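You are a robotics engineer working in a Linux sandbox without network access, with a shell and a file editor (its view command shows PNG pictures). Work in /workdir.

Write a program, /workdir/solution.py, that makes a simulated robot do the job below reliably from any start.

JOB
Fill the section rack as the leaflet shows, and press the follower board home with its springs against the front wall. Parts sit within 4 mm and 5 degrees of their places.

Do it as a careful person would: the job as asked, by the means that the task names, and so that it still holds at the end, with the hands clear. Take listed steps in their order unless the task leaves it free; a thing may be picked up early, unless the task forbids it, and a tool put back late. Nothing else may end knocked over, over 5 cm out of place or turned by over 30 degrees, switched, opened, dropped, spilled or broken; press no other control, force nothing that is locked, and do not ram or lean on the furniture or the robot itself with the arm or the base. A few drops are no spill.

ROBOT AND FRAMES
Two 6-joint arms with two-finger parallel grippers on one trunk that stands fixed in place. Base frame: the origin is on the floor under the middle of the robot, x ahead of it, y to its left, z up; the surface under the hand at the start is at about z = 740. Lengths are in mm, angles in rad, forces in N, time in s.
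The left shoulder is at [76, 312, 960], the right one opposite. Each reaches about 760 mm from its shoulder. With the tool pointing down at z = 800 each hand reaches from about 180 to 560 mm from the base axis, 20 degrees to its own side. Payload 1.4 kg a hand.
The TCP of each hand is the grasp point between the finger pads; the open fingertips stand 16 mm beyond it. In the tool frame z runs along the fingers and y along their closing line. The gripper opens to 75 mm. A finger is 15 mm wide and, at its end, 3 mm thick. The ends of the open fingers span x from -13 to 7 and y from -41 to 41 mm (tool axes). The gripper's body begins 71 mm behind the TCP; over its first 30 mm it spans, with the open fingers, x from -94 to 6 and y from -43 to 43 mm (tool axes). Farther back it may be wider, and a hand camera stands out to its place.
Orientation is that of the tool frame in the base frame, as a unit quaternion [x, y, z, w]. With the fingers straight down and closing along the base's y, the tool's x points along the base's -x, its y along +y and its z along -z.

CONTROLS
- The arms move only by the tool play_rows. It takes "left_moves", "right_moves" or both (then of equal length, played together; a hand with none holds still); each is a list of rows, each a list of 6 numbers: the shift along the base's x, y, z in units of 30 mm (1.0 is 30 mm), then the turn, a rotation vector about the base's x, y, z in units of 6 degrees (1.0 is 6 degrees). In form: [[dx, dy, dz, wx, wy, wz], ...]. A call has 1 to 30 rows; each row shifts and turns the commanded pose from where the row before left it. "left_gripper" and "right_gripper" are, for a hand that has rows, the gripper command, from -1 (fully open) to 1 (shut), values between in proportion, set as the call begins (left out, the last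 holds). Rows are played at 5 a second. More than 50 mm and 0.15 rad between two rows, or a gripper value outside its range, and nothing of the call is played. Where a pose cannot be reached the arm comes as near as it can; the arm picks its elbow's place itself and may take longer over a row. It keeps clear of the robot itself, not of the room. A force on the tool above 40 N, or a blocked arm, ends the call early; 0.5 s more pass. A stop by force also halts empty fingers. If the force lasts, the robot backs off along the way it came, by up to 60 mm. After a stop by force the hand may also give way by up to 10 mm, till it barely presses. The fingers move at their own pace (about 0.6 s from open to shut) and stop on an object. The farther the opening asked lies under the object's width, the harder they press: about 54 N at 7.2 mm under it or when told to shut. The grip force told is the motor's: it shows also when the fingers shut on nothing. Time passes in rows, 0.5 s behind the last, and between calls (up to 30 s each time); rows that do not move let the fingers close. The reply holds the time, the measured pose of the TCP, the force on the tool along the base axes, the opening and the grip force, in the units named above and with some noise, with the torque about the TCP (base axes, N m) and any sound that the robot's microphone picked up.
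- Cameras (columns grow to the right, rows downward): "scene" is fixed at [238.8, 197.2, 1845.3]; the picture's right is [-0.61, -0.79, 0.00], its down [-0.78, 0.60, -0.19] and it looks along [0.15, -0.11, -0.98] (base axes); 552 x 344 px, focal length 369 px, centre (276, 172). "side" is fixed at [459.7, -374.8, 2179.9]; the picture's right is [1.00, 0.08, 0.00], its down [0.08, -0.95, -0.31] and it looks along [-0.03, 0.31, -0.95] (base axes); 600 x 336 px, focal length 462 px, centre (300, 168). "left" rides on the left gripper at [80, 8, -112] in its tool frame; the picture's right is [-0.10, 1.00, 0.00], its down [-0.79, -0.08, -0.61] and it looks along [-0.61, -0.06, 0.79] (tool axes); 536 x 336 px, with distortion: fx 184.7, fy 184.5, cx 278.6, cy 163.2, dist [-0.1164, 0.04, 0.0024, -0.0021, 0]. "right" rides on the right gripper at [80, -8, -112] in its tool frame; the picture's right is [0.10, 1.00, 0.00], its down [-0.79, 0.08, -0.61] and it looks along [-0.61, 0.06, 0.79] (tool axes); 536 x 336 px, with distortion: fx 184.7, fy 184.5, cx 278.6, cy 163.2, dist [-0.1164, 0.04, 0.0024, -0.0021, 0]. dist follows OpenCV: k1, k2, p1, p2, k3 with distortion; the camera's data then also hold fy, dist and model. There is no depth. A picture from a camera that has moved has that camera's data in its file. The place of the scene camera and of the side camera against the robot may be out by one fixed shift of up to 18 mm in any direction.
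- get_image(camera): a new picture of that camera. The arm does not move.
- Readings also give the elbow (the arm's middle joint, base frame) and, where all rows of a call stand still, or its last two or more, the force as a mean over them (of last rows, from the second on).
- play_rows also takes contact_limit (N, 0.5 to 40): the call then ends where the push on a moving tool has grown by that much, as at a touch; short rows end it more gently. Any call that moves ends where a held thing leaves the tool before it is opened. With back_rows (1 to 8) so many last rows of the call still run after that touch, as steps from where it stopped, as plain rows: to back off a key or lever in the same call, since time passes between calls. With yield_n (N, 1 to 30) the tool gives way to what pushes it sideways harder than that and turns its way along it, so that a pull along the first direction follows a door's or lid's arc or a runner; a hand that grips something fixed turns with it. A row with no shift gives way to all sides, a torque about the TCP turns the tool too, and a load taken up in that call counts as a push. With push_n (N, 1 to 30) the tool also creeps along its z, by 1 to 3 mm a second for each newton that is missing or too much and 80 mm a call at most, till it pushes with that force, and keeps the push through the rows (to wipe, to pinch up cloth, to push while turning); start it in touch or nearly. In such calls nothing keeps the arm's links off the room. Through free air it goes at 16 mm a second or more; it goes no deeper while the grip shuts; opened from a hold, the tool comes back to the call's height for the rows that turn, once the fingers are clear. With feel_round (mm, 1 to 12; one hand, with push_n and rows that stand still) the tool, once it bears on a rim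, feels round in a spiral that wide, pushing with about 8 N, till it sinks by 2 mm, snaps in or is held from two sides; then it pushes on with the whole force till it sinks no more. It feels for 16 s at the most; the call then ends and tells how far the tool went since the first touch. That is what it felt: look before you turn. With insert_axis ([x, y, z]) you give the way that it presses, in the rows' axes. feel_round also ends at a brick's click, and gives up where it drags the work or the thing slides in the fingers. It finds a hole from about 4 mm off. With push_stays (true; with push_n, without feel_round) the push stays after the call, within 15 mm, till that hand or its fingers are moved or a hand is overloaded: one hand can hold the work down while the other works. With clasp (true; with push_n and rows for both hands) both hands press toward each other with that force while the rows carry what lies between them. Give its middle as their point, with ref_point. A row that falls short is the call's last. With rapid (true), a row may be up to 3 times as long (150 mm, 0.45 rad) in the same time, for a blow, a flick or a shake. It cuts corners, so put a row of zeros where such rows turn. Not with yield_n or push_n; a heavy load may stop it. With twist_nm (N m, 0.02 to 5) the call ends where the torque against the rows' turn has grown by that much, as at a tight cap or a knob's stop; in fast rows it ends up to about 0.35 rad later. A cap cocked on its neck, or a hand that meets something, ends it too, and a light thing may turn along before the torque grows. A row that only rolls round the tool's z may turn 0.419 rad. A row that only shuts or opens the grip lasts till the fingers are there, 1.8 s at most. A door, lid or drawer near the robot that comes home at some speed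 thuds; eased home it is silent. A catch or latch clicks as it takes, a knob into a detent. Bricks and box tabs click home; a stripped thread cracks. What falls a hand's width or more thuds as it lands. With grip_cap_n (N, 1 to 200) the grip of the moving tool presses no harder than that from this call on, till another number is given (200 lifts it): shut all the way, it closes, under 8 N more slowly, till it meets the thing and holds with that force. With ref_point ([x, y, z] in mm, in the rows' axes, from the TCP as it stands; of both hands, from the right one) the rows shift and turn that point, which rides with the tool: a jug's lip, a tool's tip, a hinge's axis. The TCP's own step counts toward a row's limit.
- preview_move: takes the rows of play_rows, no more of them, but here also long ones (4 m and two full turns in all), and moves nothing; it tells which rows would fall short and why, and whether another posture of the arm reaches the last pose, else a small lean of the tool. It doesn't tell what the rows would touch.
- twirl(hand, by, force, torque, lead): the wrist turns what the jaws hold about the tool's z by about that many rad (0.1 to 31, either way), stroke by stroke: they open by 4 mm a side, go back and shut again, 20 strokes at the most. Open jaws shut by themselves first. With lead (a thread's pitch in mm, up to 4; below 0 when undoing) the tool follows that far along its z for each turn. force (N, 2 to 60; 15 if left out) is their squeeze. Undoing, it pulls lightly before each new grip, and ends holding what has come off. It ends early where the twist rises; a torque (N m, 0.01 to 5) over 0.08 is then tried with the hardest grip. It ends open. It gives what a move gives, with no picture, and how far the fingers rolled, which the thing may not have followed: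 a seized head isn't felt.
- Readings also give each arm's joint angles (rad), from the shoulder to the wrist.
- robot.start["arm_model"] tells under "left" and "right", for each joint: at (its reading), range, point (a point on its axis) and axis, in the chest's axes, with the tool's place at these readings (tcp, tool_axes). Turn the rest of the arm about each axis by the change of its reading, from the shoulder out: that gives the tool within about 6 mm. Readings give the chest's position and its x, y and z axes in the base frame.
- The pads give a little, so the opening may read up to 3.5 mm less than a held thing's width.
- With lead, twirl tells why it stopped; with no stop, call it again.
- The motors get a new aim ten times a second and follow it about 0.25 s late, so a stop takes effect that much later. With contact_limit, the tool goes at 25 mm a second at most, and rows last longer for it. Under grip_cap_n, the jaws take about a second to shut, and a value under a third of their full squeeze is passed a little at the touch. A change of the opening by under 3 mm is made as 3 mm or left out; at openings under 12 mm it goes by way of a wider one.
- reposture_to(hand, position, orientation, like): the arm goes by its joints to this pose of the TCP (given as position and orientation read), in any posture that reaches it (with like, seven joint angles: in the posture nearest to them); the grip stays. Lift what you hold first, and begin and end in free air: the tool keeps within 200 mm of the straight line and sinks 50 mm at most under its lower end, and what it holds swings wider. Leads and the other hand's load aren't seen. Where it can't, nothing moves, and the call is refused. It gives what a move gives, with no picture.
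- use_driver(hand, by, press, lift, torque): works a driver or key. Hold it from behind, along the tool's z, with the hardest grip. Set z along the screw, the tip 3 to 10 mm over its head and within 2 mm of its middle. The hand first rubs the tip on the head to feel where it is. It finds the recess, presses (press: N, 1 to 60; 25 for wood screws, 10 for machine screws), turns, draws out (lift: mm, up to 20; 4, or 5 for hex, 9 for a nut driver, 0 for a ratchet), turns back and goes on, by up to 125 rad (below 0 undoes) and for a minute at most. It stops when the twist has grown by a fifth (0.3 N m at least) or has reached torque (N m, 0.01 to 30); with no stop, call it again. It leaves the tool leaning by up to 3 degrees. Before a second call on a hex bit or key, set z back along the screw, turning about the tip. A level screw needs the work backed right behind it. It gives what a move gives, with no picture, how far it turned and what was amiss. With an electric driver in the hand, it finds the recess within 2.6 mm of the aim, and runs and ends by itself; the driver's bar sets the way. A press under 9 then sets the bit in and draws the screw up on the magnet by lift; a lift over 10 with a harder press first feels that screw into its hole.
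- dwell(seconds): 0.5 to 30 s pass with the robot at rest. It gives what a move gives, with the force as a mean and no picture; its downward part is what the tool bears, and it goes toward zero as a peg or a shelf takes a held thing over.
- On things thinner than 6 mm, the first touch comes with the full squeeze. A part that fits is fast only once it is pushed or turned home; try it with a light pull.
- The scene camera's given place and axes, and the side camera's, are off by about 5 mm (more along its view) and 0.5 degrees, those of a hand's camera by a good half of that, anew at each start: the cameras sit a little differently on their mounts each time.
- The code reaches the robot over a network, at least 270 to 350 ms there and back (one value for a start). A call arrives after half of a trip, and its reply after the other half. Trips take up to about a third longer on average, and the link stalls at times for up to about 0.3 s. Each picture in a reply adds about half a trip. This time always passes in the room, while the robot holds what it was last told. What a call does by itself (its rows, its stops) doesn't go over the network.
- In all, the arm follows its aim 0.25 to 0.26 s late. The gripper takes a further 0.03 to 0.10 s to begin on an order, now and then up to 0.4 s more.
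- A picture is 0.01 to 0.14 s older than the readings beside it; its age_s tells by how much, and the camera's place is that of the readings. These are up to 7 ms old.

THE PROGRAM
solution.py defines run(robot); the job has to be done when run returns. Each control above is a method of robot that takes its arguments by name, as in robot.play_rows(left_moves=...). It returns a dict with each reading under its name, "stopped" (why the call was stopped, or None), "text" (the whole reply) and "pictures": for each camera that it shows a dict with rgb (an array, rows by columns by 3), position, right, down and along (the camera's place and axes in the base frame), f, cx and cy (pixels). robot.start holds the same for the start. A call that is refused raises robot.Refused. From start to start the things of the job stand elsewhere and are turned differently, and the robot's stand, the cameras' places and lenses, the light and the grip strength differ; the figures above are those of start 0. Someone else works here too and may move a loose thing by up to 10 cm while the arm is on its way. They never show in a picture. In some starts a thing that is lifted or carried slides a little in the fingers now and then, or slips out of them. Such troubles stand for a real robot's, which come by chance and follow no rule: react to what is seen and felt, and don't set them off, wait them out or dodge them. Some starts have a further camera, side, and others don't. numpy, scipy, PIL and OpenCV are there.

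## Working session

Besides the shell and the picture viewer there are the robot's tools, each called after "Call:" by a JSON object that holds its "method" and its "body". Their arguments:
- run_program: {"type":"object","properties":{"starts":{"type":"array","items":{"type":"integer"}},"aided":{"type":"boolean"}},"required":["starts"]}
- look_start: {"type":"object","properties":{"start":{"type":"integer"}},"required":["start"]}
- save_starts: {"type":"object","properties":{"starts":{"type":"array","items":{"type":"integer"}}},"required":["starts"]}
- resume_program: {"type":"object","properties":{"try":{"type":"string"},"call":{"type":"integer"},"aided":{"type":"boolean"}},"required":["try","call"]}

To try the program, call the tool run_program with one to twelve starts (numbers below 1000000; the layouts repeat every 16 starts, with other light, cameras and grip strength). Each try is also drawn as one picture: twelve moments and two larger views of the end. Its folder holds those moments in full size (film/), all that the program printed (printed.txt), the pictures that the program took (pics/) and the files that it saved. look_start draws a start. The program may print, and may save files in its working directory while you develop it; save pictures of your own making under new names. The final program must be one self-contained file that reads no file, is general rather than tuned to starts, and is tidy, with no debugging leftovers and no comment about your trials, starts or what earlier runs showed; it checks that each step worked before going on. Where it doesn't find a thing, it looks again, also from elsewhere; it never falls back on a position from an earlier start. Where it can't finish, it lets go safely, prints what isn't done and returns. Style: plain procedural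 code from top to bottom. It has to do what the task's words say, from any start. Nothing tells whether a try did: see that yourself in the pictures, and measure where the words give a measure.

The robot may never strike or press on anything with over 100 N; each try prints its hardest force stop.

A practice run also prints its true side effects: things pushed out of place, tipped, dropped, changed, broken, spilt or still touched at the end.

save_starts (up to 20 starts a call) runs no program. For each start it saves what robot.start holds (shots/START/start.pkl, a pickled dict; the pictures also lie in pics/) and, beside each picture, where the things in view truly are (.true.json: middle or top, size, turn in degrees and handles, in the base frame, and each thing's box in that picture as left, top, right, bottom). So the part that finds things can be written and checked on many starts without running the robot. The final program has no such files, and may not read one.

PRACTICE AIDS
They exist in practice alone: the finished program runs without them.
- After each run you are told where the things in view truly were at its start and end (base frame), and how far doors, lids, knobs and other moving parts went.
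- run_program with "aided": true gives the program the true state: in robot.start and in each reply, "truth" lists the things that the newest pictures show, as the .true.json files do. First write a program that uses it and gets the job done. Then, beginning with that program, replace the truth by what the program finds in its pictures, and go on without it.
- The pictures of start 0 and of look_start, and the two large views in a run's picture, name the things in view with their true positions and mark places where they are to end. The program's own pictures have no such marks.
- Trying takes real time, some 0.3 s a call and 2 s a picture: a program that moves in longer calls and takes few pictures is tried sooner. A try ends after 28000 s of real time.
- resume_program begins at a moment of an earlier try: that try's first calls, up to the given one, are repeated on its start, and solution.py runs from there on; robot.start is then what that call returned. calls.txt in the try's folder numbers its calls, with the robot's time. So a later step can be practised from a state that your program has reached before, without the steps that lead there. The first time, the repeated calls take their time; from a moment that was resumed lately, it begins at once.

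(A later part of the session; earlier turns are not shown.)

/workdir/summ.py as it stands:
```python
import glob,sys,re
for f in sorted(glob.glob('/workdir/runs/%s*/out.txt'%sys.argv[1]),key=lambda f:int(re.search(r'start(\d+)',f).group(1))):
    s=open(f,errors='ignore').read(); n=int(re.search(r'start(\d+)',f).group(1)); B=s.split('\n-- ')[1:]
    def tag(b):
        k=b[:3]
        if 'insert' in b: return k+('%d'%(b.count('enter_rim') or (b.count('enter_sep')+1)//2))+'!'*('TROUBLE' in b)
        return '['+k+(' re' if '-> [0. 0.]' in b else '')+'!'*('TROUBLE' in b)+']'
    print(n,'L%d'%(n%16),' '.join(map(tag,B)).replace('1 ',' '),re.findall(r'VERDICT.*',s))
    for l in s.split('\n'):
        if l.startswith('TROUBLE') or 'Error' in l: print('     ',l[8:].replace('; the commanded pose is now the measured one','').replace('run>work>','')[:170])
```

Call:
{"method": "run_program", "body": {"starts": [257,258,259,260,261,262,263,265,266,268,269,271], "aided": true}}

```text
start 257: the program ran to its end; ended at 405 s after 162 calls; force stops 0; side effects: none; picture: runs/072_start257/film.png
truly, at the start (base frame, mm): section rack middle [486.0, 77.0, 798.0], turned -90.0 degrees; separator middle [475.0, 489.0, 792.0], turned 0.0 degrees; separator middle [475.0, 456.0, 792.0], turned 0.0 degrees; separator middle [475.0, 421.0, 792.0], turned 0.0 degrees; comb section middle [561.0, 332.0, 794.0], turned -93.0 degrees; comb section middle [580.0, -123.0, 794.0], turned -92.0 degrees; comb section middle [476.0, 335.0, 794.0], turned -82.0 degrees; comb section middle [487.0, -129.0, 794.0], turned -88.0 degrees; comb section middle [398.0, 310.0, 794.0], turned -86.0 degrees; comb section middle [402.0, -158.0, 794.0], turned -102.0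 degrees; comb section middle [329.0, 268.0, 794.0], turned -91.0 degrees; comb section middle [298.0, -12.0, 794.0], turned -75.0 degrees; sprung follower board middle [475.0, -254.0, 802.0], turned -180.0 degrees; divider middle [355.0, -798.0, 800.0], turned 0.0 degrees
truly, at the end (base frame, mm): section rack middle [490.0, 59.0, 798.0], turned -5.0 degrees; separator middle [475.0, 489.0, 792.0], turned 0.0 degrees; separator middle [475.0, 456.0, 792.0], turned 0.0 degrees; separator middle [475.0, 421.0, 792.0], turned 0.0 degrees; comb section middle [561.0, 332.0, 794.0], turned -93.0 degrees; comb section middle [514.0, -366.0, 794.0], turned -92.0 degrees; comb section middle [476.0, 335.0, 794.0], turned -82.0 degrees; comb section middle [317.0, -167.0, 794.0], turned -88.0 degrees; comb section middle [398.0, 310.0, 794.0], turned -86.0 degrees; comb section middle [495.0, -177.0, 764.0], turned -99.0 degrees; comb section middle [329.0, 268.0, 794.0], turned -91.0 degrees; comb section middle [280.0, -25.0, 794.0], turned -90.0 degrees; sprung follower board middle [475.0, -254.0, 802.0], turned -180.0 degrees

start 258: the program ran to its end; ended at 1839 s after 788 calls; force stops 0; side effects: none; picture: runs/072_start258/film.png
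truly, at the start (base frame, mm): section rack middle [481.0, 37.0, 798.0], turned -99.0 degrees; separator middle [475.0, 439.0, 792.0], turned 0.0 degrees; separator middle [475.0, 406.0, 792.0], turned 0.0 degrees; separator middle [475.0, 371.0, 792.0], turned 0.0 degrees; comb section middle [603.0, 273.0, 794.0], turned -66.0 degrees; comb section middle [621.0, -177.0, 794.0], turned -118.0 degrees; comb section middle [497.0, 266.0, 794.0], turned -93.0 degrees; comb section middle [517.0, -205.0, 794.0], turned -86.0 degrees; comb section middle [397.0, 265.0, 794.0], turned -80.0 degrees; comb section middle [443.0, -215.0, 794.0], turned -95.0 degrees; comb section middle [306.0, 277.0, 794.0], turned -79.0 degrees; comb section middle [303.0, -189.0, 794.0], turned -70.0 degrees; sprung follower board middle [475.0, -304.0, 802.0], turned -180.0 degrees
truly, at the end (base frame, mm): section rack middle [467.0, 26.0, 798.0], turned -52.0 degrees; separator middle [435.0, 1.0, 800.0], turned -52.0 degrees; separator middle [475.0, 33.0, 800.0], turned -52.0 degrees; separator middle [516.0, 64.0, 800.0], turned -52.0 degrees; comb section middle [446.0, -58.0, 800.0], turned -52.0 degrees; comb section middle [380.0, 27.0, 800.0], turned -52.0 degrees; comb section middle [570.0, 38.0, 800.0], turned 128.0 degrees; comb section middle [421.0, 60.0, 800.0], turned -51.0 degrees; comb section middle [503.0, 124.0, 800.0], turned 128.0 degrees; comb section middle [489.0, -26.0, 800.0], turned 128.0 degrees; comb section middle [463.0, 92.0, 800.0], turned 128.0 degrees; comb section middle [530.0, 6.0, 800.0], turned -52.0 degrees; sprung follower board middle [386.0, -38.0, 801.0], turned -52.0 degrees

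start 259: the program ran to its end; ended at 2439 s after 1008 calls; force stops 0; side effects: none; picture: runs/072_start259/film.png
truly, at the start (base frame, mm): section rack middle [448.0, -11.0, 798.0], turned -81.0 degrees; separator middle [425.0, 389.0, 792.0], turned 0.0 degrees; separator middle [425.0, 356.0, 792.0], turned 0.0 degrees; separator middle [425.0, 321.0, 792.0], turned 0.0 degrees; comb section middle [570.0, 219.0, 794.0], turned -69.0 degrees; comb section middle [578.0, -240.0, 794.0], turned -91.0 degrees; comb section middle [429.0, 204.0, 794.0], turned -81.0 degrees; comb section middle [455.0, -238.0, 794.0], turned -77.0 degrees; comb section middle [352.0, 227.0, 794.0], turned -92.0 degrees; comb section middle [353.0, -228.0, 794.0], turned -86.0 degrees; comb section middle [237.0, 223.0, 794.0], turned -80.0 degrees; comb section middle [254.0, -197.0, 794.0], turned 176.0 degrees; sprung follower board middle [425.0, -354.0, 802.0], turned -180.0 degrees
truly, at the end (base frame, mm): section rack middle [473.0, -18.0, 798.0], turned 36.0 degrees; separator middle [498.0, -51.0, 800.0], turned 36.0 degrees; separator middle [466.0, -9.0, 800.0], turned -144.0 degrees; separator middle [436.0, 32.0, 800.0], turned -144.0 degrees; comb section middle [557.0, -40.0, 800.0], turned -144.0 degrees; comb section middle [525.0, 2.0, 800.0], turned -144.0 degrees; comb section middle [494.0, 44.0, 800.0], turned 36.0 degrees; comb section middle [406.0, -21.0, 800.0], turned -144.0 degrees; comb section middle [376.0, 21.0, 800.0], turned -144.0 degrees; comb section middle [438.0, -63.0, 800.0], turned -144.0 degrees; comb section middle [464.0, 85.0, 800.0], turned -144.0 degrees; comb section middle [468.0, -105.0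, 800.0], turned -144.0 degrees; sprung follower board middle [533.0, -101.0, 801.0], turned 36.0 degrees

start 260: the program ran to its end; ended at 2415 s after 997 calls; force stops 0; side effects: none; picture: runs/072_start260/film.png
truly, at the start (base frame, mm): section rack middle [440.0, 129.0, 798.0], turned -89.0 degrees; separator middle [425.0, 539.0, 792.0], turned 0.0 degrees; separator middle [425.0, 506.0, 792.0], turned 0.0 degrees; separator middle [425.0, 471.0, 792.0], turned 0.0 degrees; comb section middle [542.0, 344.0, 794.0], turned 153.0 degrees; comb section middle [539.0, -92.0, 794.0], turned -103.0 degrees; comb section middle [429.0, 326.0, 794.0], turned -104.0 degrees; comb section middle [448.0, -79.0, 794.0], turned -90.0 degrees; comb section middle [346.0, 341.0, 794.0], turned -82.0 degrees; comb section middle [349.0, -112.0, 794.0], turned 108.0 degrees; comb section middle [240.0, 387.0, 794.0], turned -97.0 degrees; comb section middle [240.0, -99.0, 794.0], turned -120.0 degrees; sprung follower board middle [425.0, -204.0, 802.0], turned -180.0 degrees; leaflet middle [735.0, 229.0, 873.0], turned -96.0 degrees
truly, at the end (base frame, mm): section rack middle [461.0, 150.0, 798.0], turned 139.0 degrees; separator middle [420.0, 102.0, 800.0], turned -41.0 degrees; separator middle [487.0, 180.0, 800.0], turned -41.0 degrees; separator middle [454.0, 141.0, 800.0], turned -41.0 degrees; comb section middle [510.0, 125.0, 800.0], turned 139.0 degrees; comb section middle [544.0, 165.0, 800.0], turned -40.0 degrees; comb section middle [395.0, 158.0, 800.0], turned 139.0 degrees; comb section middle [462.0, 236.0, 800.0], turned -41.0 degrees; comb section middle [362.0, 120.0, 800.0], turned -41.0 degrees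; comb section middle [444.0, 48.0, 800.0], turned 139.0 degrees; comb section middle [429.0, 197.0, 800.0], turned 139.0 degrees; comb section middle [478.0, 87.0, 800.0], turned -41.0 degrees; sprung follower board middle [528.0, 227.0, 801.0], turned 139.0 degrees; divider middle [305.0, -748.0, 800.0], turned 0.0 degrees; mini frame middle [480.0, -743.0, 799.0], turned 0.0 degrees
Taking a fresh look, since the section is not where it should be.

start 261: the program ran to its end; ended at 367 s after 146 calls; force stops 0; side effects: sr sec5 is still touched; picture: runs/072_start261/film.png
truly, at the start (base frame, mm): section rack middle [360.0, 40.0, 798.0], turned -90.0 degrees; separator middle [375.0, 439.0, 792.0], turned 0.0 degrees; separator middle [375.0, 406.0, 792.0], turned 0.0 degrees; separator middle [375.0, 371.0, 792.0], turned 0.0 degrees; comb section middle [463.0, 286.0, 794.0], turned -93.0 degrees; comb section middle [491.0, -180.0, 794.0], turned 84.0 degrees; comb section middle [379.0, 270.0, 794.0], turned -76.0 degrees; comb section middle [394.0, -193.0, 794.0], turned -81.0 degrees; comb section middle [292.0, 239.0, 794.0], turned -96.0 degrees; comb section middle [305.0, -166.0, 794.0], turned -90.0 degrees; comb section middle [195.0, 262.0, 794.0], turned -81.0 degrees; comb section middle [231.0, -137.0, 796.0], turned -39.0 degrees; sprung follower board middle [375.0, -304.0, 802.0], turned 180.0 degrees; leaflet middle [641.0, 161.0, 873.0], turned -98.0 degrees
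truly, at the end (base frame, mm): section rack middle [360.0, 40.0, 798.0], turned -90.0 degrees; separator middle [375.0, 439.0, 792.0], turned 0.0 degrees; separator middle [375.0, 406.0, 792.0], turned 0.0 degrees; separator middle [375.0, 371.0, 792.0], turned 0.0 degrees; comb section middle [463.0, 286.0, 794.0], turned -93.0 degrees; comb section middle [491.0, -180.0, 794.0], turned 84.0 degrees; comb section middle [376.0, 542.0, 794.0], turned -76.0 degrees; comb section middle [407.0, -414.0, 794.0], turned -80.0 degrees; comb section middle [260.0, 282.0, 794.0], turned -81.0 degrees; comb section middle [290.0, -219.0, 816.0], turned -137.0 degrees; comb section middle [195.0, 262.0, 794.0], turned -81.0 degrees; comb section middle [186.0, -189.0, 764.0], turned -100.0 degrees; sprung follower board middle [375.0, -304.0, 802.0], turned 180.0 degrees; leaflet middle [641.0, 161.0, 873.0], turned -98.0 degrees

start 262: the program ran to its end; ended at 502 s after 197 calls; force stops 0; side effects: none; picture: runs/072_start262/film.png
truly, at the start (base frame, mm): section rack middle [401.0, 150.0, 798.0], turned -86.0 degrees; separator middle [425.0, 539.0, 792.0], turned 0.0 degrees; separator middle [425.0, 506.0, 792.0], turned 0.0 degrees; separator middle [425.0, 471.0, 792.0], turned 0.0 degrees; comb section middle [543.0, 362.0, 794.0], turned -117.0 degrees; comb section middle [551.0, -55.0, 794.0], turned 156.0 degrees; comb section middle [426.0, 354.0, 794.0], turned -92.0 degrees; comb section middle [433.0, -85.0, 794.0], turned -86.0 degrees; comb section middle [343.0, 356.0, 794.0], turned -84.0 degrees; comb section middle [340.0, -98.0, 794.0], turned -83.0 degrees; comb section middle [250.0, 402.0, 794.0], turned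 -91.0 degrees; comb section middle [246.0, -93.0, 794.0], turned -95.0 degrees; sprung follower board middle [425.0, -204.0, 802.0], turned -180.0 degrees; divider middle [305.0, -748.0, 800.0], turned 0.0 degrees; mini frame middle [480.0, -743.0, 799.0], turned 0.0 degrees
truly, at the end (base frame, mm): section rack middle [457.0, 94.0, 798.0], turned -1.0 degrees; separator middle [425.0, 539.0, 792.0], turned 0.0 degrees; separator middle [425.0, 506.0, 792.0], turned 0.0 degrees; separator middle [425.0, 471.0, 792.0], turned 0.0 degrees; comb section middle [543.0, 362.0, 794.0], turned -117.0 degrees; comb section middle [470.0, -315.0, 794.0], turned 96.0 degrees; comb section middle [392.0, 381.0, 794.0], turned -151.0 degrees; comb section middle [452.0, -117.0, 794.0], turned -176.0 degrees; comb section middle [258.0, 542.0, 794.0], turned -84.0 degrees; comb section middle [340.0, -98.0, 794.0], turned -83.0 degrees; comb section middle [250.0, 402.0, 794.0], turned -91.0 degrees; comb section middle [246.0, -93.0, 794.0], turned -95.0 degrees; sprung follower board middle [425.0, -204.0, 802.0], turned -180.0 degrees; leaflet middle [752.0, 150.0, 873.0], turned -92.0 degrees

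start 263: the program ran to its end; ended at 2040 s after 863 calls; force stops 0; side effects: none; picture: runs/072_start263/film.png
truly, at the start (base frame, mm): section rack middle [451.0, 54.0, 798.0], turned -93.0 degrees; separator middle [425.0, 439.0, 792.0], turned 0.0 degrees; separator middle [425.0, 406.0, 792.0], turned 0.0 degrees; separator middle [425.0, 371.0, 792.0], turned 0.0 degrees; comb section middle [500.0, 265.0, 794.0], turned -90.0 degrees; comb section middle [576.0, -165.0, 794.0], turned -76.0 degrees; comb section middle [433.0, 280.0, 794.0], turned -91.0 degrees; comb section middle [442.0, -201.0, 794.0], turned -73.0 degrees; comb section middle [342.0, 266.0, 794.0], turned -85.0 degrees; comb section middle [347.0, -158.0, 794.0], turned -84.0 degrees; comb section middle [233.0, 233.0, 794.0], turned -76.0 degrees; comb section middle [232.0, -74.0, 794.0], turned -86.0 degrees; sprung follower board middle [425.0, -304.0, 802.0], turned -180.0 degrees
truly, at the end (base frame, mm): section rack middle [444.0, 41.0, 798.0], turned -69.0 degrees; separator middle [406.0, 27.0, 800.0], turned -69.0 degrees; separator middle [454.0, 45.0, 800.0], turned -69.0 degrees; separator middle [502.0, 64.0, 800.0], turned -69.0 degrees; comb section middle [546.0, 23.0, 800.0], turned 111.0 degrees; comb section middle [362.0, 67.0, 800.0], turned -69.0 degrees; comb section middle [507.0, 124.0, 800.0], turned 111.0 degrees; comb section middle [450.0, -15.0, 800.0], turned 111.0 degrees; comb section middle [459.0, 105.0, 800.0], turned 111.0 degrees; comb section middle [402.0, -33.0, 800.0], turned 111.0 degrees; comb section middle [410.0, 87.0, 800.0], turned -69.0 degrees; comb section middle [498.0, 4.0, 800.0], turned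 -69.0 degrees; sprung follower board middle [349.0, 4.0, 800.0], turned -69.0 degrees
Taking a fresh look, since a follower does not sit at its place.

start 265: the program ran to its end; ended at 2349 s after 955 calls; force stops 0; side effects: none; picture: runs/072_start265/film.png
truly, at the start (base frame, mm): section rack middle [506.0, 78.0, 798.0], turned -96.0 degrees; separator middle [475.0, 489.0, 792.0], turned 0.0 degrees; separator middle [475.0, 456.0, 792.0], turned 0.0 degrees; separator middle [475.0, 421.0, 792.0], turned 0.0 degrees; comb section middle [556.0, 321.0, 794.0], turned -88.0 degrees; comb section middle [561.0, -131.0, 794.0], turned -85.0 degrees; comb section middle [480.0, 304.0, 794.0], turned -93.0 degrees; comb section middle [480.0, -126.0, 794.0], turned -90.0 degrees; comb section middle [404.0, 326.0, 794.0], turned -93.0 degrees; comb section middle [398.0, -145.0, 794.0], turned -94.0 degrees; comb section middle [291.0, 330.0, 794.0], turned -118.0 degrees; comb section middle [283.0, -72.0, 794.0], turned -108.0 degrees; sprung follower board middle [475.0, -254.0, 802.0], turned -180.0 degrees
truly, at the end (base frame, mm): section rack middle [511.0, 99.0, 798.0], turned -176.0 degrees; separator middle [508.0, 140.0, 800.0], turned 4.0 degrees; separator middle [514.0, 36.0, 800.0], turned 4.0 degrees; separator middle [511.0, 87.0, 800.0], turned 4.0 degrees; comb section middle [560.0, 169.0, 800.0], turned -176.0 degrees; comb section middle [569.0, 13.0, 800.0], turned 4.0 degrees; comb section middle [452.0, 162.0, 800.0], turned -176.0 degrees; comb section middle [459.0, 58.0, 800.0], turned -176.0 degrees; comb section middle [455.0, 109.0, 800.0], turned 4.0 degrees; comb section middle [462.0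, 7.0, 800.0], turned 4.0 degrees; comb section middle [563.0, 116.0, 800.0], turned -176.0 degrees; comb section middle [566.0, 64.0, 800.0], turned -176.0 degrees; sprung follower board middle [504.0, 200.0, 801.0], turned -176.0 degrees

start 266: the program ran to its end; ended at 162 s after 58 calls; force stops 0; side effects: none; picture: runs/072_start266/film.png
truly, at the start (base frame, mm): section rack middle [441.0, -26.0, 798.0], turned -86.0 degrees; separator middle [475.0, 389.0, 792.0], turned 0.0 degrees; separator middle [475.0, 356.0, 792.0], turned 0.0 degrees; separator middle [475.0, 321.0, 792.0], turned 0.0 degrees; comb section middle [564.0, 188.0, 794.0], turned -90.0 degrees; comb section middle [568.0, -246.0, 794.0], turned -94.0 degrees; comb section middle [475.0, 210.0, 794.0], turned -87.0 degrees; comb section middle [492.0, -231.0, 794.0], turned -86.0 degrees; comb section middle [394.0, 215.0, 794.0], turned 87.0 degrees; comb section middle [402.0, -255.0, 794.0], turned -100.0 degrees; comb section middle [310.0, 223.0, 794.0], turned -90.0 degrees; comb section middle [311.0, -272.0, 794.0], turned -94.0 degrees; sprung follower board middle [475.0, -354.0, 802.0], turned -180.0 degrees
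truly, at the end (base frame, mm): section rack middle [441.0, -26.0, 798.0], turned -86.0 degrees; separator middle [475.0, 389.0, 792.0], turned 0.0 degrees; separator middle [475.0, 356.0, 792.0], turned 0.0 degrees; separator middle [475.0, 321.0, 792.0], turned 0.0 degrees; comb section middle [564.0, 188.0, 794.0], turned -90.0 degrees; comb section middle [568.0, -246.0, 794.0], turned -94.0 degrees; comb section middle [475.0, 210.0, 794.0], turned -87.0 degrees; comb section middle [492.0, -231.0, 794.0], turned -86.0 degrees; comb section middle [394.0, 215.0, 794.0], turned 87.0 degrees; comb section middle [404.0, -255.0, 794.0], turned -100.0 degrees; comb section middle [310.0, 223.0, 794.0], turned -90.0 degrees; comb section middle [311.0, -272.0, 794.0], turned -94.0 degrees; sprung follower board middle [475.0, -354.0, 802.0], turned -180.0 degrees; leaflet middle [732.0, -61.0, 873.0], turned -83.0 degrees

start 268: the program ran to its end; ended at 2251 s after 1000 calls; force stops 0; side effects: none; picture: runs/072_start268/film.png
truly, at the start (base frame, mm): section rack middle [495.0, -64.0, 798.0], turned -86.0 degrees; separator middle [525.0, 339.0, 792.0], turned 0.0 degrees; separator middle [525.0, 306.0, 792.0], turned 0.0 degrees; separator middle [525.0, 271.0, 792.0], turned 0.0 degrees; comb section middle [624.0, 190.0, 794.0], turned -103.0 degrees; comb section middle [639.0, -284.0, 794.0], turned -81.0 degrees; comb section middle [538.0, 138.0, 794.0], turned -78.0 degrees; comb section middle [549.0, -303.0, 794.0], turned -106.0 degrees; comb section middle [449.0, 151.0, 794.0], turned -99.0 degrees; comb section middle [446.0, -271.0, 794.0], turned -95.0 degrees; comb section middle [333.0, 171.0, 794.0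], turned -74.0 degrees; comb section middle [313.0, -241.0, 794.0], turned -86.0 degrees; sprung follower board middle [525.0, -404.0, 802.0], turned -180.0 degrees
truly, at the end (base frame, mm): section rack middle [505.0, -40.0, 798.0], turned -109.0 degrees; separator middle [516.0, -44.0, 800.0], turned -109.0 degrees; separator middle [467.0, -27.0, 800.0], turned -109.0 degrees; separator middle [565.0, -61.0, 800.0], turned -109.0 degrees; comb section middle [459.0, 34.0, 800.0], turned -109.0 degrees; comb section middle [424.0, -69.0, 800.0], turned 71.0 degrees; comb section middle [523.0, -103.0, 800.0], turned -109.0 degrees; comb section middle [509.0, 17.0, 800.0], turned -110.0 degrees; comb section middle [559.0, -1.0, 800.0], turned 71.0 degrees; comb section middle [473.0, -86.0, 800.0], turned 70.0 degrees; comb section middle [607.0, -18.0, 800.0], turned 71.0 degrees; comb section middle [572.0, -121.0, 800.0], turned 71.0 degrees; sprung follower board middle [409.0, -7.0, 801.0], turned -109.0 degrees

start 269: the program ran to its end; ended at 2086 s after 838 calls; force stops 0; side effects: none; picture: runs/072_start269/film.png
truly, at the start (base frame, mm): section rack middle [431.0, 11.0, 798.0], turned -87.0 degrees; separator middle [425.0, 389.0, 792.0], turned 0.0 degrees; separator middle [425.0, 356.0, 792.0], turned 0.0 degrees; separator middle [425.0, 321.0, 792.0], turned 0.0 degrees; comb section middle [521.0, 237.0, 794.0], turned -88.0 degrees; comb section middle [506.0, -247.0, 794.0], turned -99.0 degrees; comb section middle [436.0, 223.0, 794.0], turned -97.0 degrees; comb section middle [420.0, -251.0, 794.0], turned -93.0 degrees; comb section middle [346.0, 226.0, 794.0], turned -88.0 degrees; comb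 section middle [334.0, -218.0, 794.0], turned -90.0 degrees; comb section middle [268.0, 237.0, 794.0], turned -89.0 degrees; comb section middle [245.0, -208.0, 794.0], turned -82.0 degrees; sprung follower board middle [425.0, -354.0, 802.0], turned -180.0 degrees
truly, at the end (base frame, mm): section rack middle [462.0, 35.0, 798.0], turned 112.0 degrees; separator middle [500.0, 51.0, 800.0], turned -68.0 degrees; separator middle [451.0, 32.0, 800.0], turned -68.0 degrees; separator middle [403.0, 13.0, 800.0], turned -68.0 degrees; comb section middle [456.0, 92.0, 800.0], turned 112.0 degrees; comb section middle [545.0, 10.0, 800.0], turned -68.0 degrees; comb section middle [447.0, -28.0, 800.0], turned 112.0 degrees; comb section middle [399.0, -48.0, 800.0], turned -68.0 degrees; comb section middle [408.0, 72.0, 800.0], turned -68.0 degrees; comb section middle [505.0, 111.0, 800.0], turned -68.0 degrees; comb section middle [359.0, 53.0, 800.0], turned -68.0 degrees; comb section middle [495.0, -9.0, 800.0], turned -69.0 degrees; sprung follower board middle [557.0, 73.0, 801.0], turned 112.0 degrees

start 271: the program ran to its end; ended at 2340 s after 998 calls; force stops 0; side effects: none; picture: runs/072_start271/film.png
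truly, at the start (base frame, mm): section rack middle [485.0, 102.0, 798.0], turned -94.0 degrees; separator middle [525.0, 489.0, 792.0], turned 0.0 degrees; separator middle [525.0, 456.0, 792.0], turned 0.0 degrees; separator middle [525.0, 421.0, 792.0], turned 0.0 degrees; comb section middle [685.0, 230.0, 794.0], turned -89.0 degrees; comb section middle [675.0, -135.0, 794.0], turned -89.0 degrees; comb section middle [539.0, 304.0, 794.0], turned -94.0 degrees; comb section middle [584.0, -130.0, 794.0], turned -87.0 degrees; comb section middle [463.0, 326.0, 794.0], turned -86.0 degrees; comb section middle [456.0, -106.0, 794.0], turned -90.0 degrees; comb section middle [351.0, 328.0, 794.0], turned -90.0 degrees; comb section middle [360.0, -145.0, 794.0], turned -121.0 degrees; sprung follower board middle [525.0, -254.0, 802.0], turned -180.0 degrees; divider middle [405.0, -798.0, 800.0], turned 0.0 degrees
truly, at the end (base frame, mm): section rack middle [475.0, 79.0, 798.0], turned -26.0 degrees; separator middle [457.0, 43.0, 800.0], turned -26.0 degrees; separator middle [479.0, 89.0, 800.0], turned -26.0 degrees; separator middle [502.0, 135.0, 800.0], turned -26.0 degrees; comb section middle [396.0, 42.0, 800.0], turned -26.0 degrees; comb section middle [494.0, -5.0, 800.0], turned 154.0 degrees; comb section middle [562.0, 135.0, 800.0], turned 154.0 degrees; comb section middle [516.0, 42.0, 800.0], turned 154.0 degrees; comb section middle [442.0, 137.0, 800.0], turned 154.0 degrees; comb section middle [419.0, 90.0, 800.0], turned -26.0 degrees; comb section middle [464.0, 183.0, 800.0], turned 154.0 degrees; comb section middle [539.0, 90.0, 800.0], turned -26.0 degrees; sprung follower board middle [430.0, -13.0, 801.0], turned -26.0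 degrees
Taking a fresh look, since the fingers have missed the section.
```

```bash
cd /workdir; cp solution_v14.py solution.py; python3 summ.py 072; for n in 257 261 262 266; do echo == $n; tail -n 22 runs/072_start$n/out.txt | cut -c1-230; done
```

```text
257 L1 [sec] [rac] [sec] [sec] [rac] [sec!] []
      the right arm has been stopped (stopped in row 5 (right hand): the held thing left the tool) in run>move>set_down>travel>follow>play
258 L2 [sec] [rac] [rac] [rac] [rac] sep2 sep sep sec sec sec sec sec sec sec sec [sec re] fol [pus] [pus] ['VERDICT [2.7 0.  1. ] [0, 1, 0, 1, 1, 1, 1, 1, 0, 2, 3, 2]']
259 L3 [sec] [sec] [sec] [rac] [sec] [rac] [rac] [rac] [sec] [sec] [rac] [rac] sep sep sep sec sec sec sec sec sec sec [sec] sec3 [fol] [fol] fol [pus] [pus] ['VERDICT [1.9 0.  0. ] [1, 1, 1, 1, 1, 2, 1, 1, 1, 2, 2, 1]']
260 L4 [sec] [sec] [sec] [sec] [rac] [rac] [rac] [rac] sep sep3 sep sec sec sec sec sec sec sec1! [sec re] [sec] sec6 [fol] [fol] fol1 ['VERDICT [1.7 0.  1. ] [1, 1, 1, 0, 1, 0, 1, 2, 1, 2, 1, 1]']
      the section is not where it should be in run>fill_rack>seat_parts>look
261 L5 [sec] [sec] [sec] [sec!] []
      the section is not where it should be in run>move>set_down>look
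262 L6 [sec] [sec] [sec] [rac] [sec] [sec] [rac] [rac!] []
      the rack is not where it should be in run>drag>grab>look
263 L7 [sec] [sec] [rac] [rac] [sec] [sec] [rac] sep sep sep sec sec sec sec sec sec3 sec sec fol1! [pus] [pus] ['VERDICT [1.6 0.  0. ] [1, 0, 1, 1, 1, 0, 1, 1, 0, 2, 0, 1]']
      a follower does not sit at its place in run>fill_rack>seat_parts
265 L9 [sec] [sec] [sec] [rac] [sec] [rac] [rac] [sec] [sec] [sec] [sec] [rac] sep sep sep sec sec sec sec sec sec sec sec fol [pus] [pus] [pus] ['VERDICT [3. 0. 0.] [2, 1, 1, 3, 1, 3, 1, 2, 1, 1, 1, 1]']
266 L10 [sec!] []
      the right arm has been stopped (stopped in row 5 (right hand): the held thing left the tool) in run>move>set_down>travel>follow>play
268 L12 [sec] [rac] [sec] [rac] [sec] [rac] sep sep sep3 sec sec sec sec3 sec3 sec2 sec [sec] sec fol [pus] [pus] ['VERDICT [1.9 0.  1. ] [1, 1, 0, 1, 2, 2, 1, 1, 1, 2, 1, 1]']
269 L13 [sec] [sec] [rac] [sec] [rac] [rac] [rac] [rac] sep sep sep sec sec sec sec sec sec sec [sec] sec [fol] [fol] [fol] fol [pus] [pus] ['VERDICT [2.5 0.  1. ] [2, 1, 1, 2, 1, 2, 1, 1, 1, 2, 3, 1]']
271 L15 [sec] [sec] [sec] [rac] [rac] [rac] [sec] [sec] [rac] [rac] [rac] sep sep sep sec sec sec sec sec [sec!] sec5 [sec] sec [sec] sec fol [pus] [pus] ['VERDICT [2.1 0.  0. ] [0, 1, 0, 1, 1, 1, 2, 1, 1, 2, 1, 1]']
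      the fingers have missed the section in run>fill_rack>fetch>pick_up>grab
== 257
-- rack 0 at [493.  74.] left cost 0.0 G [-115.    0.  114.] [ 90.   0. 180.] -> [493.  74.] -1 t 348.6
   18 grab      86 [493.4  72.7 740.2] [-46.9   0.1  -0.1] T [ 0.  0. 58.] tilt 0 foot 0 R 490 71 -47
      grip 11.8
   19 drag      90 [494.5  62.4 740. ] [-4.8 -0.   0. ] T [ 0.  0. 58.] tilt 0 foot 0 R 490 59 -5
-- section 4 at [ 408. -156.] right cost 0.9 G [  0.    0.  105.5] [180.   0. 180.] -> [ 423. -165.] 4 t 386.4
   20 grab      80 c [ -67.8 -224.8   54. ] z -0.1..0.0 rot [-0.  -0.1 83.4] T [ -68.8 -223.8   54. ] tilt 0 foot 0 R 490 59 -5
      grip 37.2
   21 lift      75 c [ -67.9 -223.2   80. ] z 25.5..26.6 rot [-0.7 -0.1 83.4] T [ -67.8 -222.8   80. ] tilt 0 foot 26 R 490 59 -5
  !! play_rows stopped in row 5 (right hand): the held thing left the tool; the commanded pose is now the measured one ["right joints allow a turn about the tool's z of: [3.142, -1.047]", 'stopped in row 5 (right hand): the held t
TROUBLE the right arm has been stopped (stopped in row 5 (right hand): the held thing left the tool; the commanded pose is now the measured one) in run>move>set_down>travel>follow>play
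SETUP FAILED ped'], f"the {hand} arm has been stopped ({reply['stopped']})")
    ~~~~^^^^^^^^^^^^^^^^^^^^^^^^^^^^^^^^^^^^^^^^^^^^^^^^^^^^^^^^^^^^^^^^^^^^^^^^^^^^^^^
  File "solution.py", line 2319, in <lambda>
    globals()[name] = lambda *a, **k: f(inner, *a, **k)
                                      ~^^^^^^^^^^^^^^^^
  File "solution.py", line 2385, in _
    f(c, why)
    ~^^^^^^^^
  File "solution.py", line 26, in need
    raise Trouble(otherwise)
<run_path>.Trouble: the right arm has been stopped (stopped in row 5 (right hand): the held thing left the tool; the commanded pose is now the measured one)

== 261
      let go c [-503.2   16.6   53.2] z -1.6..0.0 rot [-0.7 -0.6 13.6] open 55
   15 set_down  77 c [-502.8   17.2   53.5] z -0.6..-0.5 rot [ 0.  -0.1 14. ] T [-502.   16.   54.] tilt 0 foot 0 R 360 40 -90
-- section 5 at [ 299. -169.] right cost 3.8 G [ -7.5   0.  105.5] [180.   0. 180.] -> [ 289. -219.] 46 t 311.8
   16 grab      84 c [207.4 -56.4  54.1] z 0.1..0.2 rot [-0.  -0.1  0.1] T [206. -55.  54.] tilt 0 foot 0 R 360 40 -90
      grip 37.1
   17 lift      74 c [205.7 -53.7  80.3] z 25.9..26.6 rot [-0.3 -0.2 -0.2] T [206. -54.  79.] tilt 1 foot 25 R 360 40 -90
   18 set_down  77 c [255.4 -67.3 173.9] z 118.3..121.4 rot [ -1.1  -1.1 -44.9] T [255. -67. 174.] tilt 1 foot 118 R 360 40 -90
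TROUBLE the section is not where it should be in run>move>set_down>look
   19 set_down  34 c [248.9 -40.4  68.3] z 9.9..19.2 rot [  3.9   2.6 -44.9] T [259. -70.  76.] tilt 31 foot -1 R 360 40 -90
SETUP FAILED  1672, in look
    need(is_seen(thing, 0.58 if thing['kind'] == 'rack' else 0.47), f"the {thing['kind']} is not where it should be")
    ~~~~^^^^^^^^^^^^^^^^^^^^^^^^^^^^^^^^^^^^^^^^^^^^^^^^^^^^^^^^^^^^^^^^^^^^^^^^^^^^^^^^^^^^^^^^^^^^^^^^^^^^^^^^^^^^^
  File "solution.py", line 2319, in <lambda>
    globals()[name] = lambda *a, **k: f(inner, *a, **k)
                                      ~^^^^^^^^^^^^^^^^
  File "solution.py", line 2385, in _
    f(c, why)
    ~^^^^^^^^
  File "solution.py", line 26, in need
    raise Trouble(otherwise)
<run_path>.Trouble: the section is not where it should be

== 262
   27 set_down  83 c [ 364.2 -280.1   53.8] z -0.3..-0.2 rot [  0.  -0. -39.] T [ 364.9 -280.    54. ] tilt 0 foot 0 R 410 141 -45
-- rack 0 at [416. 143.] left cost 0.6 G [   0.5 -119.5  114.1] [180.  15. 180.] -> [416. 143.] 1 t 465.3
   28 grab      82 [416.  143.4 740.2] [-44.9   0.   -0. ] T [ 0.  0. 58.] tilt 0 foot 0 R 410 141 -45
      grip 11.9
   29 drag      83 [421.  143.8 740. ] [-2.4 -0.   0. ] T [ 0.  0. 58.] tilt 0 foot 0 R 415 142 -2
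-- rack 0 at [421. 144.] left cost 0.0 G [  0.  119.5 114. ] [180.   0. 180.] -> [421. 144.] 44 t 494.2
TROUBLE the rack is not where it should be in run>drag>grab>look
   30 grab      14 [421.  143.8 740. ] [-2.4 -0.   0. ] T [ 0.  0. 58.] tilt 0 foot 0 R 457 94 -1
      grip 30.0
SETUP FAILED ine 1672, in look
    need(is_seen(thing, 0.58 if thing['kind'] == 'rack' else 0.47), f"the {thing['kind']} is not where it should be")
    ~~~~^^^^^^^^^^^^^^^^^^^^^^^^^^^^^^^^^^^^^^^^^^^^^^^^^^^^^^^^^^^^^^^^^^^^^^^^^^^^^^^^^^^^^^^^^^^^^^^^^^^^^^^^^^^^^
  File "solution.py", line 2319, in <lambda>
    globals()[name] = lambda *a, **k: f(inner, *a, **k)
                                      ~^^^^^^^^^^^^^^^^
  File "solution.py", line 2385, in _
    f(c, why)
    ~^^^^^^^^
  File "solution.py", line 26, in need
    raise Trouble(otherwise)
<run_path>.Trouble: the rack is not where it should be

== 266
stock 18 views rac(438,-28,-86) sec(398,-256,81) sec(472,209,93) sec(488,-232,94) sec(390,215,87) sec(307,-272,86) sec(308,222,90) sec(560,187,90) sec(564,-248,86) fol(471,-362,180) sep(472,358,0) sep(472,322,0) sep(472,388,0)
   l dq [0.7 0.9 0.4 0.2 1.6 1.3] sag [ 0.8 -0.1  0.1] base [ 0.  -0.3  1.4 -0.  -0.  -0. ] mount [ 1.3  0.9 -0.9] [-0.1  0.  -0.1]
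   r dq [ 0.4  0.4  0.2 -0.6  1.6 -2.8] sag [ 0.4 -0.2  0.1] base [-6.6  2.6 -0.8  0.  -0.   0. ] mount [-2.3  0.4  0.3] [-0.3 -0.   0.1]
STATE s2 t 103.2 calls 44
-- section 1 at [ 398. -256.] right cost 1.2 G [  0.    0.  105.5] [ -0.   0. 180.] -> [ 317. -407.] 96 t 137.4
    1 grab      87 c [225.4 -56.8  53.9] z -0.1..-0.0 rot [  0.   -0.  -14.1] T [225.7 -54.9  54. ] tilt 0 foot 0 R 441 -26 -86
      grip 37.0
    2 lift      86 c [226.1 -58.3  79. ] z 24.6..25.4 rot [ -0.2  -0.3 -14. ] T [225.7 -55.9  79. ] tilt 0 foot 25 R 441 -26 -86
  !! play_rows stopped in row 5 (right hand): the held thing left the tool; the commanded pose is now the measured one ["right joints allow a turn about the tool's z of: [0.175, -4.014]", 'stopped in row 5 (right hand): the held t
TROUBLE the right arm has been stopped (stopped in row 5 (right hand): the held thing left the tool; the commanded pose is now the measured one) in run>move>set_down>travel>follow>play
SETUP FAILED ped'], f"the {hand} arm has been stopped ({reply['stopped']})")
    ~~~~^^^^^^^^^^^^^^^^^^^^^^^^^^^^^^^^^^^^^^^^^^^^^^^^^^^^^^^^^^^^^^^^^^^^^^^^^^^^^^^
  File "solution.py", line 2319, in <lambda>
    globals()[name] = lambda *a, **k: f(inner, *a, **k)
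                                      ~^^^^^^^^^^^^^^^^
  File "solution.py", line 2385, in _
    f(c, why)
    ~^^^^^^^^
  File "solution.py", line 26, in need
    raise Trouble(otherwise)
<run_path>.Trouble: the right arm has been stopped (stopped in row 5 (right hand): the held thing left the tool; the commanded pose is now the measured one)
```

```bash
cd /workdir; grep -n "stock\|^-- " runs/072_start261/out.txt | cut -c1-330; ls runs/072_start261/ | head -50 | tr '\n' ' '
```

```text
2:stock 18 views rac(353,38,-90) sec(372,268,104) sec(485,-183,85) sec(284,236,84) sec(388,-196,99) sec(299,-169,91) sec(456,284,87) sec(187,259,99) sec(224,-144,141) fol(369,-313,-180) sep(364,370,0) sep(366,406,0) sep(366,438,0)
6:-- section 3 at [284. 236.] left cost 0.4 G [  0.    0.  105.5] [ -0.   0. 180.] -> [251. 280.] 99 t 140.4
14:-- section 4 at [ 388. -196.] right cost 1.5 G [  0.    0.  105.5] [180.   0. 180.] -> [ 405. -419.] 99 t 197.4
22:-- section 1 at [371. 268.] left cost 1.8 G [  0.    0.  105.5] [180.   0. 180.] -> [366. 539.] 104 t 251.0
30:-- section 5 at [ 299. -169.] right cost 3.8 G [ -7.5   0.  105.5] [180.   0. 180.] -> [ 289. -219.] 46 t 311.8
calls.txt film film.png look_001.pkl look_002.pkl look_003.pkl look_004.pkl look_005.pkl look_006.pkl look_007.pkl look_008.pkl look_009.pkl look_010.pkl look_011.pkl look_012.pkl look_013.pkl look_014.pkl look_015.pkl look_016.pkl look_017.pkl look_018.pkl look_019.pkl out.txt ov_001.jpg ov_002.jpg ov_003.jpg ov_004.jpg ov_005.jpg ov_006.jpg ov_007.jpg ov_008.jpg ov_009.jpg ov_010.jpg ov_011.jpg ov_012.jpg ov_013.jpg ov_014.jpg ov_015.jpg ov_016.jpg ov_017.jpg ov_018.jpg ov_019.jpg pics printed.txt s1.pkl s2.pkl solution.py stock_2.pkl 
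```

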